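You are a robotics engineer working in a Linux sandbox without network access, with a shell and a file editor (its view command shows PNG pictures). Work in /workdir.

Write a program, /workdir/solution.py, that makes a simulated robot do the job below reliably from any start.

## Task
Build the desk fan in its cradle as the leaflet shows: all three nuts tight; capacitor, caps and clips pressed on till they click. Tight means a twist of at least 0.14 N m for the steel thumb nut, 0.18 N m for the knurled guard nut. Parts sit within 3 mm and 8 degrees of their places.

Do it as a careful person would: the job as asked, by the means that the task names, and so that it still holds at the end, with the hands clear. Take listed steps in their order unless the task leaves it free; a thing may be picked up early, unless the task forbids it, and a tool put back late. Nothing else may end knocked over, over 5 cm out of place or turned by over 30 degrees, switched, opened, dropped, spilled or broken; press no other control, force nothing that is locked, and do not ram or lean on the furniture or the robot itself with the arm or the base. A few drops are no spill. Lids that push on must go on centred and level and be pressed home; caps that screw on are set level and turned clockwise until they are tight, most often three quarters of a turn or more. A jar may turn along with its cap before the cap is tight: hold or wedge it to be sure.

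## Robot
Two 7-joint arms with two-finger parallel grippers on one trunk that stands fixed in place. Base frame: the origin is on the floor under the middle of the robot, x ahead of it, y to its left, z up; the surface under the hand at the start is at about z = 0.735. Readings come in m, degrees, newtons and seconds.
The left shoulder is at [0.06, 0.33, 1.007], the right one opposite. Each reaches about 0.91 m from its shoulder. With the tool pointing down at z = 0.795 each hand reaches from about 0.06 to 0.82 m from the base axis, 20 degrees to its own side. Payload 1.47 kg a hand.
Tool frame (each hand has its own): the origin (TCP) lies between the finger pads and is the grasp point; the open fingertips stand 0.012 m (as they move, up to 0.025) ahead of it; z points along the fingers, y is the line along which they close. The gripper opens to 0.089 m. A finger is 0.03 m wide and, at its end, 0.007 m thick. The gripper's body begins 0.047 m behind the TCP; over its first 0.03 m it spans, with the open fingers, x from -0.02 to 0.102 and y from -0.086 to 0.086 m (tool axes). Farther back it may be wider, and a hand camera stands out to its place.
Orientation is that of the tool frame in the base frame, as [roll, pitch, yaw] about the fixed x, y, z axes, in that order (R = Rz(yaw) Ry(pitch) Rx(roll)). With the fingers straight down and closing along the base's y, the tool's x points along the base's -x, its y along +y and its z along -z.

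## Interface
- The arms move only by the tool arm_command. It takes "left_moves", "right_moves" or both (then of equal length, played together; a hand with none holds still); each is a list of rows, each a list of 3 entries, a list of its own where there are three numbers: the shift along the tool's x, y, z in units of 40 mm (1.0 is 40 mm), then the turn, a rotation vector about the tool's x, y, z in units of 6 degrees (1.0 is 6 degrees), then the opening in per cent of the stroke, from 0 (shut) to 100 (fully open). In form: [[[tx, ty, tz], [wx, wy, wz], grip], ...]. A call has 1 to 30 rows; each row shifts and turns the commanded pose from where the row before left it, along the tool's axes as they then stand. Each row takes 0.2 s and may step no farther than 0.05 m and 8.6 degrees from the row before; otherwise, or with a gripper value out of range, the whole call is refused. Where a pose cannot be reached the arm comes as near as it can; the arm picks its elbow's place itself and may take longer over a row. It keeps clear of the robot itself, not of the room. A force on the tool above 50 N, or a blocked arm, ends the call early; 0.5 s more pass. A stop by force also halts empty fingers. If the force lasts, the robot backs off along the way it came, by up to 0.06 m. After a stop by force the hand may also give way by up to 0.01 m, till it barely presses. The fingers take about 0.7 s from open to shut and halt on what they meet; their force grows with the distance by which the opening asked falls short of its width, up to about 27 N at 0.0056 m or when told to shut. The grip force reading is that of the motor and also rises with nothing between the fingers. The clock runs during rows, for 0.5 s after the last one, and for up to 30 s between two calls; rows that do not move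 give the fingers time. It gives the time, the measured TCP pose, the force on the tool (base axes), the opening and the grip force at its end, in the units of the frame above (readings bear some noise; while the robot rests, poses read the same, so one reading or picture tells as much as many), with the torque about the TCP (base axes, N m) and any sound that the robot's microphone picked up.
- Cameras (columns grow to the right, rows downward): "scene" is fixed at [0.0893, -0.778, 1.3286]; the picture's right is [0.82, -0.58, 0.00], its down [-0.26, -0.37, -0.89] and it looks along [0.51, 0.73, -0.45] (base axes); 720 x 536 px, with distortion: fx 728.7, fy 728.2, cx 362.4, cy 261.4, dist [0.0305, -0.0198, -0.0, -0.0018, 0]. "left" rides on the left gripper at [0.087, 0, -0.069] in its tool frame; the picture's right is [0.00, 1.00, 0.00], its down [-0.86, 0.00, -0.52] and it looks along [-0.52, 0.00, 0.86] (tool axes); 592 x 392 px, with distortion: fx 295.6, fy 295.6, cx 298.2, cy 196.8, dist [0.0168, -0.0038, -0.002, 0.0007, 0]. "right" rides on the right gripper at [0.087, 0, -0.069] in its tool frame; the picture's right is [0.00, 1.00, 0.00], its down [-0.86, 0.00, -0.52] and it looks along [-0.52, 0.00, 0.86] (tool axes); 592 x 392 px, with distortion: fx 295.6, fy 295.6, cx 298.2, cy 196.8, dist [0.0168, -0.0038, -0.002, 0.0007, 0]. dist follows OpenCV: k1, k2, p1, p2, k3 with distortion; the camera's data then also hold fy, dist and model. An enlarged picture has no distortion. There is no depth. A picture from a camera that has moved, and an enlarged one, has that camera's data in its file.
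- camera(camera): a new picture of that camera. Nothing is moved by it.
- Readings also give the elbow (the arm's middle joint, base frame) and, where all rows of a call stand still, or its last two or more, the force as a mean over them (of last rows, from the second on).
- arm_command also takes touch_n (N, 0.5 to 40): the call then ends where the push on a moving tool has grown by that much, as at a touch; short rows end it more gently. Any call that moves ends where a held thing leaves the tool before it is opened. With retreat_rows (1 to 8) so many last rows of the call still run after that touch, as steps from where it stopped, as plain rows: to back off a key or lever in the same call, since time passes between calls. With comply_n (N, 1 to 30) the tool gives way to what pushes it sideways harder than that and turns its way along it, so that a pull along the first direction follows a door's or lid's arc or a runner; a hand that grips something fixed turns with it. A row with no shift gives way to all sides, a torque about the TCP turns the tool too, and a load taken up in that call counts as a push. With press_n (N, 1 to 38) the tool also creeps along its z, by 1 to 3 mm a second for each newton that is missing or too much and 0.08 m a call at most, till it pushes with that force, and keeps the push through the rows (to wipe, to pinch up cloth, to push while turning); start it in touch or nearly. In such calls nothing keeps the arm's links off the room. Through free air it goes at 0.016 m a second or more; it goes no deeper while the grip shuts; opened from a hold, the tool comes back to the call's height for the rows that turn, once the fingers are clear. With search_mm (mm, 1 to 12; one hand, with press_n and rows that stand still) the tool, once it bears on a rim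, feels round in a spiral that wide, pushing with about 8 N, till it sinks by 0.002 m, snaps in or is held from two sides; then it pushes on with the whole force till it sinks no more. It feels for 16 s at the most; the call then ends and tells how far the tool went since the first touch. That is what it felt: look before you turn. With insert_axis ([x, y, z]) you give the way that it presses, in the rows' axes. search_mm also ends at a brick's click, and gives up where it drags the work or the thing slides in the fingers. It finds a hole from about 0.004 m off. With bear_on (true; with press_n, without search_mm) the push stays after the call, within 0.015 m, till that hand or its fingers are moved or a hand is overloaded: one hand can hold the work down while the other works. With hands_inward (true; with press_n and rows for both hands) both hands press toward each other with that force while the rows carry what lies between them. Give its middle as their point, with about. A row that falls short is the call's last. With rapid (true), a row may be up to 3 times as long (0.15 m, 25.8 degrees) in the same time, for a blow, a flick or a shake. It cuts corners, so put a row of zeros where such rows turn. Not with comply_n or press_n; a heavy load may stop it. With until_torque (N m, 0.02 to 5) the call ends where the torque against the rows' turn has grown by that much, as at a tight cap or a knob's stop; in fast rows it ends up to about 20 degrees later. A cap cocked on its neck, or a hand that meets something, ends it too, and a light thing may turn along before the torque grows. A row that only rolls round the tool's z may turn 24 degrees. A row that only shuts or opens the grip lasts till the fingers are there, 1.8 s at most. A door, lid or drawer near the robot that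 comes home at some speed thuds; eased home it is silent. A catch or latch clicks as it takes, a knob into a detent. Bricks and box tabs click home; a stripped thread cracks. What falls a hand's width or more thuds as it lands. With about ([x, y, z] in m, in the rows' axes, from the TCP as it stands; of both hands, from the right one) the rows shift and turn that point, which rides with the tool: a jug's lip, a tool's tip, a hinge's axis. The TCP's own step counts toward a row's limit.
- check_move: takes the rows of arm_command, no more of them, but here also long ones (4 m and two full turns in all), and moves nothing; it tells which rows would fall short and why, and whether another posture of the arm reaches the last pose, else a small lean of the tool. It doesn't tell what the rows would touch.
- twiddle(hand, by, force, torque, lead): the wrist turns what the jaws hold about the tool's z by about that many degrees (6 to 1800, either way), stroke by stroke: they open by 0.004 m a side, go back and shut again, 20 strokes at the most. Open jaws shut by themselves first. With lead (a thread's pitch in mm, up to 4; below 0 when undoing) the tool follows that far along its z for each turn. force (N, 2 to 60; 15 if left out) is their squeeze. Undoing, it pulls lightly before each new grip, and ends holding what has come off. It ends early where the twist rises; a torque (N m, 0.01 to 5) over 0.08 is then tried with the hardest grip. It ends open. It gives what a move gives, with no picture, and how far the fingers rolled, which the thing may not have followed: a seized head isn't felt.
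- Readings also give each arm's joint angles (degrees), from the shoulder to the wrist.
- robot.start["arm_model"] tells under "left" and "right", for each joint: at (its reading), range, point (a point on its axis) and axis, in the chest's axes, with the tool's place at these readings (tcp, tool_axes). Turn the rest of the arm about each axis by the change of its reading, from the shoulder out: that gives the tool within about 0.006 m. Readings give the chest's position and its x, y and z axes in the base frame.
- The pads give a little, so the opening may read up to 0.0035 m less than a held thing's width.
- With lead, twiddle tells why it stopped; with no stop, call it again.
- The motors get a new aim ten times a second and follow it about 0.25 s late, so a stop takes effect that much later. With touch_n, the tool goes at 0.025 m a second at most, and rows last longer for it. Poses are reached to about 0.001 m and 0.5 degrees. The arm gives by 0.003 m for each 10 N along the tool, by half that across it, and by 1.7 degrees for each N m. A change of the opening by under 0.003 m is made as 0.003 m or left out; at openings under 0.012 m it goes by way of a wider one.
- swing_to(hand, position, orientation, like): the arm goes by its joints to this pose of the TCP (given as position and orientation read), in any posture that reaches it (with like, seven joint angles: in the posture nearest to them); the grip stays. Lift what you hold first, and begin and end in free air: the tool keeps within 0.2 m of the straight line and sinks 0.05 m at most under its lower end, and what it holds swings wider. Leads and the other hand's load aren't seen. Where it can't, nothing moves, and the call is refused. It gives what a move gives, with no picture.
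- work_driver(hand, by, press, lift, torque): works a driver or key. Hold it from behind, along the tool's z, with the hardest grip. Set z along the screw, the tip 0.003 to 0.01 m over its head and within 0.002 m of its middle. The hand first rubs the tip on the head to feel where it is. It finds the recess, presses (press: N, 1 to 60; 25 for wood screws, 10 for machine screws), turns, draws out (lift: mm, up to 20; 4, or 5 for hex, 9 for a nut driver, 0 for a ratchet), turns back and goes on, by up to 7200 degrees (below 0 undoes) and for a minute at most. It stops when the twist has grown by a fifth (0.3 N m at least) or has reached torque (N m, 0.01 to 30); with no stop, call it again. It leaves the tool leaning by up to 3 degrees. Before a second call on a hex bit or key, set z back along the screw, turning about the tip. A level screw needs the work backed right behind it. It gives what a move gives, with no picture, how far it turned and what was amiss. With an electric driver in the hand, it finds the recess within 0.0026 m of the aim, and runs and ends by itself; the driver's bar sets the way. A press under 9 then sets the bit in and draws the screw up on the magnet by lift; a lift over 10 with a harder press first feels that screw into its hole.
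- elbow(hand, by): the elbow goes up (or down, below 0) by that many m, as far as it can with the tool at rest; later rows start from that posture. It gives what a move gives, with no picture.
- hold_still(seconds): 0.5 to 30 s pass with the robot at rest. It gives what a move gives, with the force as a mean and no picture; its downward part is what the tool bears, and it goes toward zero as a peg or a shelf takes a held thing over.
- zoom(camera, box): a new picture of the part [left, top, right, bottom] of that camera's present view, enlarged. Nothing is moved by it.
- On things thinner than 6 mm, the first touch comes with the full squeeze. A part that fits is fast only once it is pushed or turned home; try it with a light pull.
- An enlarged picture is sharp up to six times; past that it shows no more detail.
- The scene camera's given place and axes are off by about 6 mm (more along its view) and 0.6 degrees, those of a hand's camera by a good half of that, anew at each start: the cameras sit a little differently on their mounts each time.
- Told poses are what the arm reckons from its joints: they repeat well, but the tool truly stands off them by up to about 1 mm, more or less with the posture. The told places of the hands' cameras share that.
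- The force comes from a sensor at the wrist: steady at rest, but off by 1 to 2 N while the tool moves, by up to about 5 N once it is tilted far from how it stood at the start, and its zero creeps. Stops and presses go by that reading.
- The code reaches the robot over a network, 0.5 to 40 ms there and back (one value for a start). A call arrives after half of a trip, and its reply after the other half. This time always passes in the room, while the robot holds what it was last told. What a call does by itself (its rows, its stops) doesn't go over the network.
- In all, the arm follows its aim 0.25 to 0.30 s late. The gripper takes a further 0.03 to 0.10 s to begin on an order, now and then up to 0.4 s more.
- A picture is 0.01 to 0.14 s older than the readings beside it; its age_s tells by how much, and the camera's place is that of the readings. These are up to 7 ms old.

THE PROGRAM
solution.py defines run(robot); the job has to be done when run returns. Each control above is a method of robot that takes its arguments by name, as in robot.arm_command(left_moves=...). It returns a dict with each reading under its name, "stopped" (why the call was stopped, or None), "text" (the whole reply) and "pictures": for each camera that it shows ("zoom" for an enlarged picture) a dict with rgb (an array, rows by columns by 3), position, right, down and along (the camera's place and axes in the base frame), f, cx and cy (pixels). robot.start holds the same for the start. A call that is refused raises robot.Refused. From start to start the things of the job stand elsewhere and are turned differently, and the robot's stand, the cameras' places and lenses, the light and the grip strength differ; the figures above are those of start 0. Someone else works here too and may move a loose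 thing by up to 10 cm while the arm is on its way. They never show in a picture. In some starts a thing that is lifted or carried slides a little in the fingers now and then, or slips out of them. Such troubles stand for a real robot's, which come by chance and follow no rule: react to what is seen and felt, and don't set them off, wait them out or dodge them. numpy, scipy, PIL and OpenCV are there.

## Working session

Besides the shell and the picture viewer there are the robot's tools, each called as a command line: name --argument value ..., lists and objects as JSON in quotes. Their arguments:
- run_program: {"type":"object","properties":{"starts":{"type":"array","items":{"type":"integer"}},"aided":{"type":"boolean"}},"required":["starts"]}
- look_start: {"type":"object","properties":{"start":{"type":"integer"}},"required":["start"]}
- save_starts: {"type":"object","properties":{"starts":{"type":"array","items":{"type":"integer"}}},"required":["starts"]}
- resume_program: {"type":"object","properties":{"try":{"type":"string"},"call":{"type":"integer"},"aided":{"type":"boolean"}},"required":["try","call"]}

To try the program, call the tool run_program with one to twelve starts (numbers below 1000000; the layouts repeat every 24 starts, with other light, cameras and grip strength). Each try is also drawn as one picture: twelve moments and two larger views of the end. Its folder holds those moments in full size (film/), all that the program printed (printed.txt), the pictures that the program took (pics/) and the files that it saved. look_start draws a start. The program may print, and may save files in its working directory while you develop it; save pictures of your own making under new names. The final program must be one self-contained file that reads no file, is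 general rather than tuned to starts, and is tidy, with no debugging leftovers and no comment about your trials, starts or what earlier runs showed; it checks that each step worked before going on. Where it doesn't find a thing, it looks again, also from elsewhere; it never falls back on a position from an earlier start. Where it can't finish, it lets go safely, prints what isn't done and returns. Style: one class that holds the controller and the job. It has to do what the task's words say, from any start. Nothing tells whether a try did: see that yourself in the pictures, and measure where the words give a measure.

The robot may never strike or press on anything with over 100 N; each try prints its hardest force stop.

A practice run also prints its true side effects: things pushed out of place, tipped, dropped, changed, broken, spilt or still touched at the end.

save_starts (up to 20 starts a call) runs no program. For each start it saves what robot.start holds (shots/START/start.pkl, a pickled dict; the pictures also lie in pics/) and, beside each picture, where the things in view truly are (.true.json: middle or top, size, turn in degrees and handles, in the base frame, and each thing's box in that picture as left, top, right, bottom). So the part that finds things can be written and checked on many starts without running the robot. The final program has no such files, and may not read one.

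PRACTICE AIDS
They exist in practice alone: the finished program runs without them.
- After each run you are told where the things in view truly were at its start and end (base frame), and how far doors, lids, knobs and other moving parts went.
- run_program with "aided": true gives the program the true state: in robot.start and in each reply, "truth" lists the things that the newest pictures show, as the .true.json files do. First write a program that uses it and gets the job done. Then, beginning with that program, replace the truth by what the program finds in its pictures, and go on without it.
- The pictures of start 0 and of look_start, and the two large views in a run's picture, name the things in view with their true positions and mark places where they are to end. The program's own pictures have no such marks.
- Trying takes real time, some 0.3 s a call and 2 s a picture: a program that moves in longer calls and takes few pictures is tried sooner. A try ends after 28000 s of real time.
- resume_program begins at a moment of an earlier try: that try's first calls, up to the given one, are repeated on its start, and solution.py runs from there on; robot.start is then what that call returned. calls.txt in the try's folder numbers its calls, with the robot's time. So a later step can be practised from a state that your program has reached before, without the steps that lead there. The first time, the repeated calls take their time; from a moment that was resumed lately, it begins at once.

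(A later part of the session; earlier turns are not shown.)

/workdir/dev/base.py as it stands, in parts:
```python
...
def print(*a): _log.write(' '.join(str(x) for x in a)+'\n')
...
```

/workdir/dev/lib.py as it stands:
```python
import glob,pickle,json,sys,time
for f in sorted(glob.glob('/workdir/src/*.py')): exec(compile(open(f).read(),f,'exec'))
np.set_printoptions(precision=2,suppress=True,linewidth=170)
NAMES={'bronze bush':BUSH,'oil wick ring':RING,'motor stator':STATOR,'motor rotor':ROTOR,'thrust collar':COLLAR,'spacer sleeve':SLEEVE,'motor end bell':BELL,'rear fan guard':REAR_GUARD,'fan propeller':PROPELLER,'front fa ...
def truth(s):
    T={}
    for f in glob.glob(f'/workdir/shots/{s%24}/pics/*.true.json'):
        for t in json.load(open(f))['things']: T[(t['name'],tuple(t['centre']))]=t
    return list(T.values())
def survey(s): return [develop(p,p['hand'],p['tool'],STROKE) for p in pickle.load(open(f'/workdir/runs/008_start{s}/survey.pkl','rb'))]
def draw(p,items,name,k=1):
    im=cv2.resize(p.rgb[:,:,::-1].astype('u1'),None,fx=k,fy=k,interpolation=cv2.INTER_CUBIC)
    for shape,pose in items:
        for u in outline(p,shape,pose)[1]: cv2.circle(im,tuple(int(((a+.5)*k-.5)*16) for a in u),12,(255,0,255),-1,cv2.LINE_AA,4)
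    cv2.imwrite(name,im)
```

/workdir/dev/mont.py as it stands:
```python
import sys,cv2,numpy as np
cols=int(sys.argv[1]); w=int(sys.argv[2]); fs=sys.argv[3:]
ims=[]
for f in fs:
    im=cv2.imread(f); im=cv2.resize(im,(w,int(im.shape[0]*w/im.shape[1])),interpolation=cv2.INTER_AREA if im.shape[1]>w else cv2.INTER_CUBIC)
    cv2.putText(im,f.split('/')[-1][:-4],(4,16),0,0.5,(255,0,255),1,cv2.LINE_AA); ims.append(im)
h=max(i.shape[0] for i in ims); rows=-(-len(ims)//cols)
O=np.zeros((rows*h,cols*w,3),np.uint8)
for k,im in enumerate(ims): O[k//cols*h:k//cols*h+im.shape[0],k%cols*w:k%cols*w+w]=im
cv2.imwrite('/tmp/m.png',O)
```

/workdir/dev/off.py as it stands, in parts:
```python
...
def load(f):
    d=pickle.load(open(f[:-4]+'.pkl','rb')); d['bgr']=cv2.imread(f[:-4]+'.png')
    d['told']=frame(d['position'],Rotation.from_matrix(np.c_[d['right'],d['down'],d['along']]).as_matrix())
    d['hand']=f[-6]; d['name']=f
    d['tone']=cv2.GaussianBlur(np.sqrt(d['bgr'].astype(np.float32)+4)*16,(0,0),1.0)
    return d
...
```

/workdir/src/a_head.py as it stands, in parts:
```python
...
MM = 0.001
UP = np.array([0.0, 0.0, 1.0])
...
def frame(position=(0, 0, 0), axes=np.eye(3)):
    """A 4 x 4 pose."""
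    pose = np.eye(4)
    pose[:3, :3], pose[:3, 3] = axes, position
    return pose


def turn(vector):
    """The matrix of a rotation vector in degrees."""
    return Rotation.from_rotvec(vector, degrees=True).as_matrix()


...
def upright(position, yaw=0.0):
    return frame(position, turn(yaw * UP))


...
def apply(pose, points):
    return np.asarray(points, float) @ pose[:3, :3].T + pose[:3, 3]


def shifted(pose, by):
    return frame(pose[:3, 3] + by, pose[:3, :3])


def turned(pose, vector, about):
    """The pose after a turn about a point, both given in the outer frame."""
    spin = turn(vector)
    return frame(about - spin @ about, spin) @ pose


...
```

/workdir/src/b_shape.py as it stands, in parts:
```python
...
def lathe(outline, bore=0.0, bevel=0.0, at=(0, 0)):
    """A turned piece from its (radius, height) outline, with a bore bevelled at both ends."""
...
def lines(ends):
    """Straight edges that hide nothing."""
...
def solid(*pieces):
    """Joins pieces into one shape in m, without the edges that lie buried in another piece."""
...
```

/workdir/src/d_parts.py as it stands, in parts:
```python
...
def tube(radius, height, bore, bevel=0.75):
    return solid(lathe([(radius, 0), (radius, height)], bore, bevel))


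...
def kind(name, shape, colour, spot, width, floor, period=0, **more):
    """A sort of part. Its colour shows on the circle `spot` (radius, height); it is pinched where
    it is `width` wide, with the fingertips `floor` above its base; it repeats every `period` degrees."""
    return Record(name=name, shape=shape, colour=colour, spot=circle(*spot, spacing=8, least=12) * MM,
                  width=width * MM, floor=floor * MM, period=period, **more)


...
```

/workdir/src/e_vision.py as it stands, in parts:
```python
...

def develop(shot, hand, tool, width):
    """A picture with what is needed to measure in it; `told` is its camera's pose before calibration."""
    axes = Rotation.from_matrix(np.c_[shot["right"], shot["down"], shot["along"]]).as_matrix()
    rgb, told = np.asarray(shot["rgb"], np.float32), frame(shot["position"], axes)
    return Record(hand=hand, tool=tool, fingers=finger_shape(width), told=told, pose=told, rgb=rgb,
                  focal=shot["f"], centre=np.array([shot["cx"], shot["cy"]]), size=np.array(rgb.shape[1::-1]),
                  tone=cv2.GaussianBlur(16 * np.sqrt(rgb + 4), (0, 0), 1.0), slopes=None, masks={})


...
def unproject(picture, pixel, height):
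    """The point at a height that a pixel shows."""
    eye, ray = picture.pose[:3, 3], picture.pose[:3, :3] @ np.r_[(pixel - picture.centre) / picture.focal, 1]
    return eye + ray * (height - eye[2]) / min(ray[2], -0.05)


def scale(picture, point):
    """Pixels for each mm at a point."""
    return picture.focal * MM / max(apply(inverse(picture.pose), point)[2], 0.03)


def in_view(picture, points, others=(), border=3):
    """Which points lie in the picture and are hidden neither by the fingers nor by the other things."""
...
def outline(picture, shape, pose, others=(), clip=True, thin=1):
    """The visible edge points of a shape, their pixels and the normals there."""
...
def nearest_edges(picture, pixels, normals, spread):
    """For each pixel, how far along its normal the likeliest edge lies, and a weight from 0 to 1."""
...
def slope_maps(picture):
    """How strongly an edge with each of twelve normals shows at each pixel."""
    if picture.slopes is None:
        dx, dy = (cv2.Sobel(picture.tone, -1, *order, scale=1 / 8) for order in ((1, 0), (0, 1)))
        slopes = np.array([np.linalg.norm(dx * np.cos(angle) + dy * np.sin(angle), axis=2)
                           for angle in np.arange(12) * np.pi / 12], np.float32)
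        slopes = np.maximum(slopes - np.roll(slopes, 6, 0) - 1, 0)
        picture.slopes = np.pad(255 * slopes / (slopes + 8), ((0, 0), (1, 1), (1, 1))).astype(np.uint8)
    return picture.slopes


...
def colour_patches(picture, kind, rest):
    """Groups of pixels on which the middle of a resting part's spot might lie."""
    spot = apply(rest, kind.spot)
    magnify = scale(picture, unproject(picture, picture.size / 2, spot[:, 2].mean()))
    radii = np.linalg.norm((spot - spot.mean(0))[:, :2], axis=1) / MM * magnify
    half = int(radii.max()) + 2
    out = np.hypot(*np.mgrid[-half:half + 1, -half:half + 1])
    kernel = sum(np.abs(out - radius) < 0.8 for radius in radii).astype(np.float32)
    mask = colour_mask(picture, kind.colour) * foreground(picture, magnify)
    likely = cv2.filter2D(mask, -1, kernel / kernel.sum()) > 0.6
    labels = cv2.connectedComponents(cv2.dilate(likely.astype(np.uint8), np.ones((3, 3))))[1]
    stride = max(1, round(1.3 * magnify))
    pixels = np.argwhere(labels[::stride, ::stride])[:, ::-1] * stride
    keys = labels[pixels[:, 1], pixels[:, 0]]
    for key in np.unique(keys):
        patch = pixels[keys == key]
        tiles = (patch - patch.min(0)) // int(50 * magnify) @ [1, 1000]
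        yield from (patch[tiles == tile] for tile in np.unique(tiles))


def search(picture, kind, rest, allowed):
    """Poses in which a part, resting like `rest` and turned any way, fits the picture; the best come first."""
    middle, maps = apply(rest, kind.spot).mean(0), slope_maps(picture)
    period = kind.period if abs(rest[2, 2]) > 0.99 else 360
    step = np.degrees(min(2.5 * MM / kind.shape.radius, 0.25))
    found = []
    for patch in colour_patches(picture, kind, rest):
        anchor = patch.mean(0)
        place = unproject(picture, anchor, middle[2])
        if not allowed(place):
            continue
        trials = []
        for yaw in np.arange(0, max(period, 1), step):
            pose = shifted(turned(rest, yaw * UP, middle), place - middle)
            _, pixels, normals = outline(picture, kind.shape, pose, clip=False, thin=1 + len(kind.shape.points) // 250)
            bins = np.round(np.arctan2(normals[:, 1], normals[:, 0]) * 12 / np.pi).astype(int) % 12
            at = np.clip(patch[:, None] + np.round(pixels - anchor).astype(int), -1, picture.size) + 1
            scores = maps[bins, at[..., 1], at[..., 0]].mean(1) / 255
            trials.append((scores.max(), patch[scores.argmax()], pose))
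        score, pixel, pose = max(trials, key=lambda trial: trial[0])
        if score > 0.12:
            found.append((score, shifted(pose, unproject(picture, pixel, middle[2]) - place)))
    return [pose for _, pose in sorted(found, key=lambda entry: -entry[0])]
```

View /tmp/m.png

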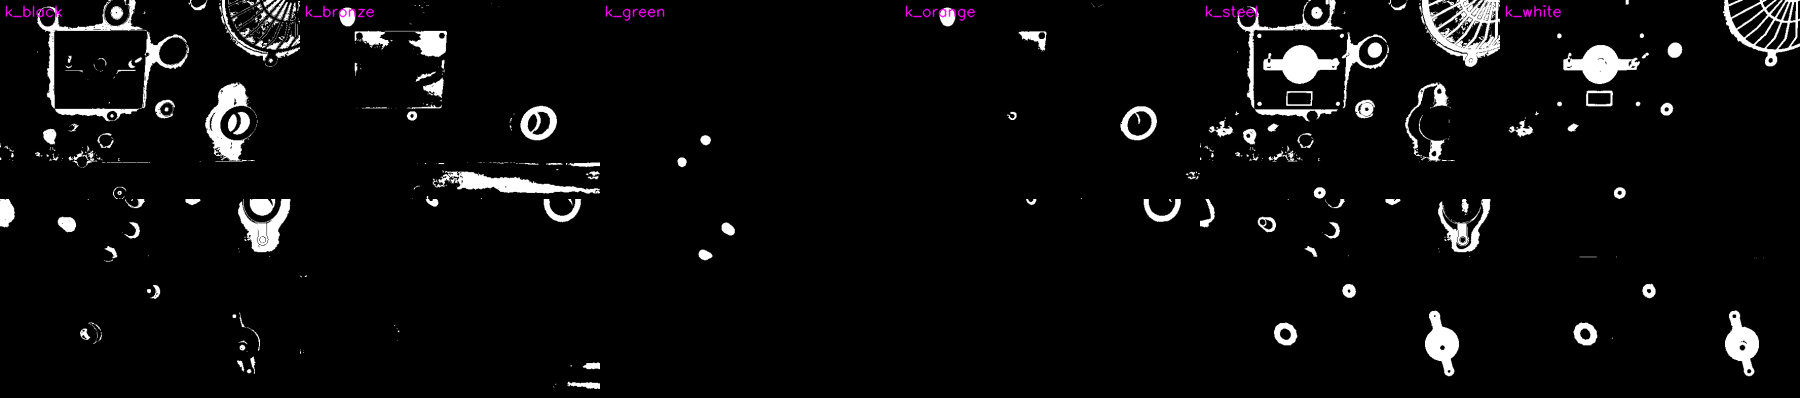

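```bash
cd /workdir && python3 - <<'E'
s=open('src/e_vision.py').read()
i=s.index('def search(')
s=s[:i]+'''def best_match(picture, kind, rest, patch, yaws):
    """The score and pose of a resting part whose spot lies in the patch, over all of the yaws."""
    middle, anchor, maps = apply(rest, kind.spot).mean(0), patch.mean(0), slope_maps(picture)
    place, best = unproject(picture, anchor, middle[2]), (-1,)
    for yaw in yaws:
        pose = shifted(turned(rest, yaw * UP, middle), place - middle)
        _, pixels, normals = outline(picture, kind.shape, pose, clip=False, thin=1 + len(kind.shape.points) // 250)
        bins = np.round(np.arctan2(normals[:, 1], normals[:, 0]) * 12 / np.pi).astype(int) % 12
        at = np.clip(np.round(pixels - anchor).astype(int), -MARGIN, MARGIN) + MARGIN
        offsets = np.ravel_multi_index((bins, at[:, 1], at[:, 0]), maps.shape)
        scores = maps.ravel()[(patch @ [1, maps.shape[2]])[:, None] + offsets].mean(1) / 255
        if scores.max() > best[0]:
            best = scores.max(), shifted(pose, unproject(picture, patch[scores.argmax()], middle[2]) - place)
    return best


def search(picture, kind, rest, allowed, most=4):
    """Poses in which a part, resting like `rest` and turned any way, fits the picture; the best come first."""
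    height = apply(rest, kind.spot)[:, 2].mean()
    period = max(kind.period, 1) if abs(rest[2, 2]) > 0.99 else 360
    patches = [patch for patch in colour_patches(picture, kind, rest)
               if allowed(unproject(picture, patch.mean(0), height))]
    rough = sorted(((*best_match(picture, kind, rest, patch, np.arange(0, period, 15)), patch) for patch in patches),
                   key=lambda match: -match[0])[:most]
    yaws = np.arange(0, period, np.degrees(min(3 * MM / kind.shape.radius, 0.25)))
    fine = [best_match(picture, kind, rest, patch, yaws) for score, _, patch in rough if score > 0.1]
    return [pose for score, pose in sorted(fine, key=lambda match: -match[0]) if score > 0.15]


'''
s=s.replace("picture.slopes = np.pad(255 * slopes / (slopes + 8), ((0, 0), (1, 1), (1, 1))).astype(np.uint8)","picture.slopes = np.pad((255 * slopes / (slopes + 8)).astype(np.uint8), [(0, 0)] + [(MARGIN, MARGIN + 1)] * 2)")
s=s.replace("def develop(","MARGIN = 250\n\n\ndef develop(").replace("kernel.sum()) > 0.6","kernel.sum()) > 0.7")
open('src/e_vision.py','w').write(s)
E
export OMP_NUM_THREADS=1; (timeout 280 python3 -u /tmp/c.py 5 > /tmp/o5 2>&1 & timeout 280 python3 -u /tmp/c.py 16 > /tmp/o16 2>&1; wait); cat /tmp/o5 /tmp/o16
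```

```text
start 5
 cradle         17.9s 0.58 1.0 (0,0) | 0.26 1.0 guard | 0.26 1.0 guard | 0.26 1.0 guard
 rear guard      6.6s 0.67 1.0 * | 0.40 1.0 guard | 0.16 0.7 guard | 0.13 0.7 guard
 front guard     6.9s 0.66 1.0 * | 0.23 1.0 guard | 0.22 0.7 guard | 0.18 0.7 guard
 propeller       1.2s 0.30 1.0 *
 stator          0.6s 0.52 1.0 *
 end bell        9.2s 0.62 1.0 * | 0.34 1.0 guard | 0.32 1.0 (157,-287) | 0.30 1.0 guard
 rotor           1.8s 0.40 1.0 guard | 0.37 1.0 guard | 0.37 0.9 guard | 0.33 1.0 (30,312)
 rotor          15.6s 0.40 1.0 guard | 0.38 1.0 guard | 0.38 1.0 guard | 0.37 1.0 guard
 rotor stand     1.1s 0.64 1.0 (164,-138) | 0.20 1.0 ring | 0.19 1.0 cap | 0.19 0.9 bush
 badge cap       0.6s 0.51 1.0 (19,-117) | 0.18 0.9 propeller | 0.15 1.0 propeller | 0.21 0.7 propeller
 guard nut       1.0s 0.50 1.0 * | 0.34 1.0 bell | 0.24 1.0 (-4,2) | 0.22 1.0 guard
 oil wick ring   0.4s 0.61 1.0 *
 capacitor       7.6s 0.58 1.0 * | 0.48 1.0 (141,314) | 0.45 1.0 (119,-205) | 0.44 1.0 (162,-237)
 spinner cap     0.5s 0.58 1.0 * | 0.21 0.9 (-21,29) | 0.21 0.6 stator | 0.26 0.4 bush
 thumb nut       1.5s 0.59 1.0 * | 0.58 1.0 * | 0.46 1.0 stator | 0.45 1.0 (9,-271)
 thrust collar   0.5s 0.60 1.0 * | 0.17 0.9 (-294,433) | 0.20 0.6 (89,-469)
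 guard clip      0.6s 0.55 1.0 (-156,27) | 0.54 1.0 bush
 bronze bush     1.0s 0.60 1.0 * | 0.24 0.9 (165,-141) | 0.23 0.9 bush | 0.24 0.8 stator
 spacer sleeve   1.8s 0.56 1.0 * | 0.55 1.0 * | 0.34 1.0 stator | 0.37 0.9 (41,232)
start 16
 cradle         13.6s 0.56 1.0 (0,0) | 0.28 1.0 guard | 0.25 1.0 bell | 0.27 0.9 guard
 rear guard      3.3s 0.63 1.0 * | 0.33 1.0 guard | 0.16 0.7 guard
 front guard     3.3s 0.54 1.0 * | 0.21 1.0 (-15,2) | 0.19 0.9 bell | 0.23 0.7 guard
 propeller       1.6s 0.31 1.0 * | 0.13 0.8 (-153,-391)
 stator          0.7s 0.50 1.0 *
 end bell        7.5s 0.62 1.0 * | 0.31 1.0 guard | 0.29 1.0 guard | 0.28 1.0 guard
 rotor           1.3s 0.54 1.0 * | 0.34 1.0 nut | 0.34 1.0 guard | 0.32 1.0 (116,300)
 rotor          12.6s 0.35 1.0 guard | 0.33 1.0 (188,-301) | 0.32 1.0 guard | 0.32 1.0 (26,349)
 rotor stand     0.8s 0.60 1.0 (153,-131) | 0.21 1.0 bush | 0.19 1.0 (17,-43) | 0.19 1.0 (28,42)
 badge cap       0.5s 0.43 1.0 (77,68) | 0.17 1.0 propeller | 0.16 1.0 propeller | 0.15 1.0 (-139,282)
 guard nut       0.8s 0.52 1.0 * | 0.30 1.0 bell | 0.32 0.9 rotor | 0.24 1.0 (-1,4)
 oil wick ring   0.4s 0.64 1.0 *
 capacitor       7.8s 0.52 1.0 * | 0.44 1.0 (-424,-306) | 0.44 1.0 (58,380) | 0.41 1.0 guard
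 spinner cap     0.4s 0.54 1.0 * | 0.17 1.0 stator | 0.19 0.6 bush
 thumb nut       1.3s 0.74 1.0 * | 0.61 1.0 * | 0.47 1.0 bell | 0.45 1.0 (34,-298)
 thrust collar   0.5s 0.57 1.0 * | 0.19 0.9 (-421,-452) | 0.14 0.9 (-421,-354) | 0.16 0.8 (-297,449)
 guard clip      0.6s 0.48 1.0 (-22,-194) | 0.44 1.0 (130,9)
 bronze bush     0.8s 0.56 1.0 * | 0.17 1.0 stator | 0.25 0.6 stator | 0.13 1.0 cap
 spacer sleeve   1.7s 0.56 1.0 * | 0.52 1.0 * | 0.36 1.0 stator | 0.32 1.0 bell
```

```bash
cd /workdir && cat >> dev/lib.py <<'E'
def old(f):
    d=pickle.load(open(f[:-4]+'.pkl','rb')); d['rgb']=cv2.imread(f)[:,:,::-1]; h=f[-6]
    p=develop(d,h,frame(*d['tool']),d['width']); c={'l':[0.02,-1.13,-3.76,.24,.18,.17],'r':[-4.0,1.68,-2.71,-.37,.06,.14]}[h]
    p.pose=p.told@frame(np.array(c[:3])*MM,turn(c[3:])); return p
def olds(*pats): return [old(f) for p in pats for f in sorted(glob.glob(f'/workdir/runs/006_start1/{p}.png'))]
def climb(P,build,x,steps=(2,1,.5,.25),fix=()):
    """coordinate search on edge support; build(x)->(shape,pose)"""
    def sc(x,s):
        sh,T=build(Record(**x)); w=[]
        for p in P:
            _,u,n=outline(p,sh,T)
            if len(u)>3: w.append(nearest_edges(p,u,n,max(1,s*0.6*scale(p,T[:3,3])))[1])
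        return np.concatenate(w).mean()
    for s in steps:
        b=sc(x,s)
        for it in range(6):
            moved=False
            for k in x:
                if k in fix: continue
                for d in (s,-s):
                    y={**x,k:x[k]+d}; v=sc(y,s)
                    if v>b+1e-4: x,b,moved=y,v,True; break
            if not moved: break
    print(round(b,2),', '.join(f'{k}={v:.1f}' for k,v in x.items())); return x
E
cat > /tmp/f.py <<'E'
exec(open('/workdir/dev/lib.py').read())
P=olds('fan_prop*')
T=upright([0.488,0.301,0.735],76)
T=shifted(T,apply(upright([0,0,0],76),[-0.009,0,0])); T,s=fit(P,tube(12,18,3.2,.5),T,[9,9,0,0,0,0],8); print(T[:3,3]*1000,s)
def build(g):
    o=np.array([(getattr(g,f'x{i}'),getattr(g,f'y{i}')) for i in range(8)]); o=np.c_[o,g.z+g.k/20*o[:,1]]
    return solid(lathe([(g.r,0),(g.r,18)],g.b,.5),*[lines(zip(b,b[1:])) for a in (0,120,240) for b in [o@turn(a*UP).T]]),T
x=dict(z=9,k=0,r=12,b=3.2)
for i,(a,b) in enumerate([(13,-4),(49,-28),(60,-25),(69,-4),(69,2),(60,21),(48,27),(13,5)]): x[f'x{i}']=a;x[f'y{i}']=b
x=climb(P,build,x,(3,2,1),fix=[k for k in x if k not in 'zk'])
x=climb(P,build,x,(2,1,.5,.25))
for i,p in enumerate(P): draw(p,[build(Record(**x))],f'/tmp/q{i}.png')
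P=olds('far_r*','cradle_r[01238]')
c=unproject(P[0],np.array([155,193])*592/500,0.75); 
b=lambda g:(solid(lathe([(g.r,0),(g.r,g.h1),(g.r2,g.h)])),upright([c[0]+g.X*MM,c[1]+g.Y*MM,.735]))
x=climb(P,b,dict(X=0,Y=0,r=7.1,h1=13.4,r2=5.5,h=15.5),(1,.5,.25,.12))
P=olds('motor_rotor*','far_l*','cradle_l*')
T,s=fit(P,ROTOR.shape,upright([.704,.093,.735]),[3,3,0,0,0,0],3)
for i,p in enumerate(P): 
    if in_view(p,T[None,:3,3]).all(): draw(p,[(ROTOR.shape,T)],f'/tmp/r{i}.png'); print(i)
E
OMP_NUM_THREADS=1 timeout 400 python3 /tmp/f.py;  python3 dev/mont.py 3 592 /tmp/q?.png /tmp/r[2-6].png
```

```text
[485.35 290.23 735.  ] 0.18773323388056012
0.25 z=7.0, k=-6.0, r=12.0, b=3.2, x0=13.0, y0=-4.0, x1=49.0, y1=-28.0, x2=60.0, y2=-25.0, x3=69.0, y3=-4.0, x4=69.0, y4=2.0, x5=60.0, y5=21.0, x6=48.0, y6=27.0, x7=13.0, y7=5.0
0.43 z=8.8, k=-4.5, r=13.8, b=3.0, x0=7.5, y0=-6.0, x1=49.2, y1=-28.0, x2=60.2, y2=-24.2, x3=71.0, y3=-1.8, x4=69.0, y4=6.8, x5=59.2, y5=25.0, x6=50.0, y6=29.0, x7=9.2, y7=7.0
0.42 X=-1.0, Y=0.8, r=7.1, h1=13.4, r2=5.5, h=15.8
0
1
2
3
4
5
6
7
8
11
```

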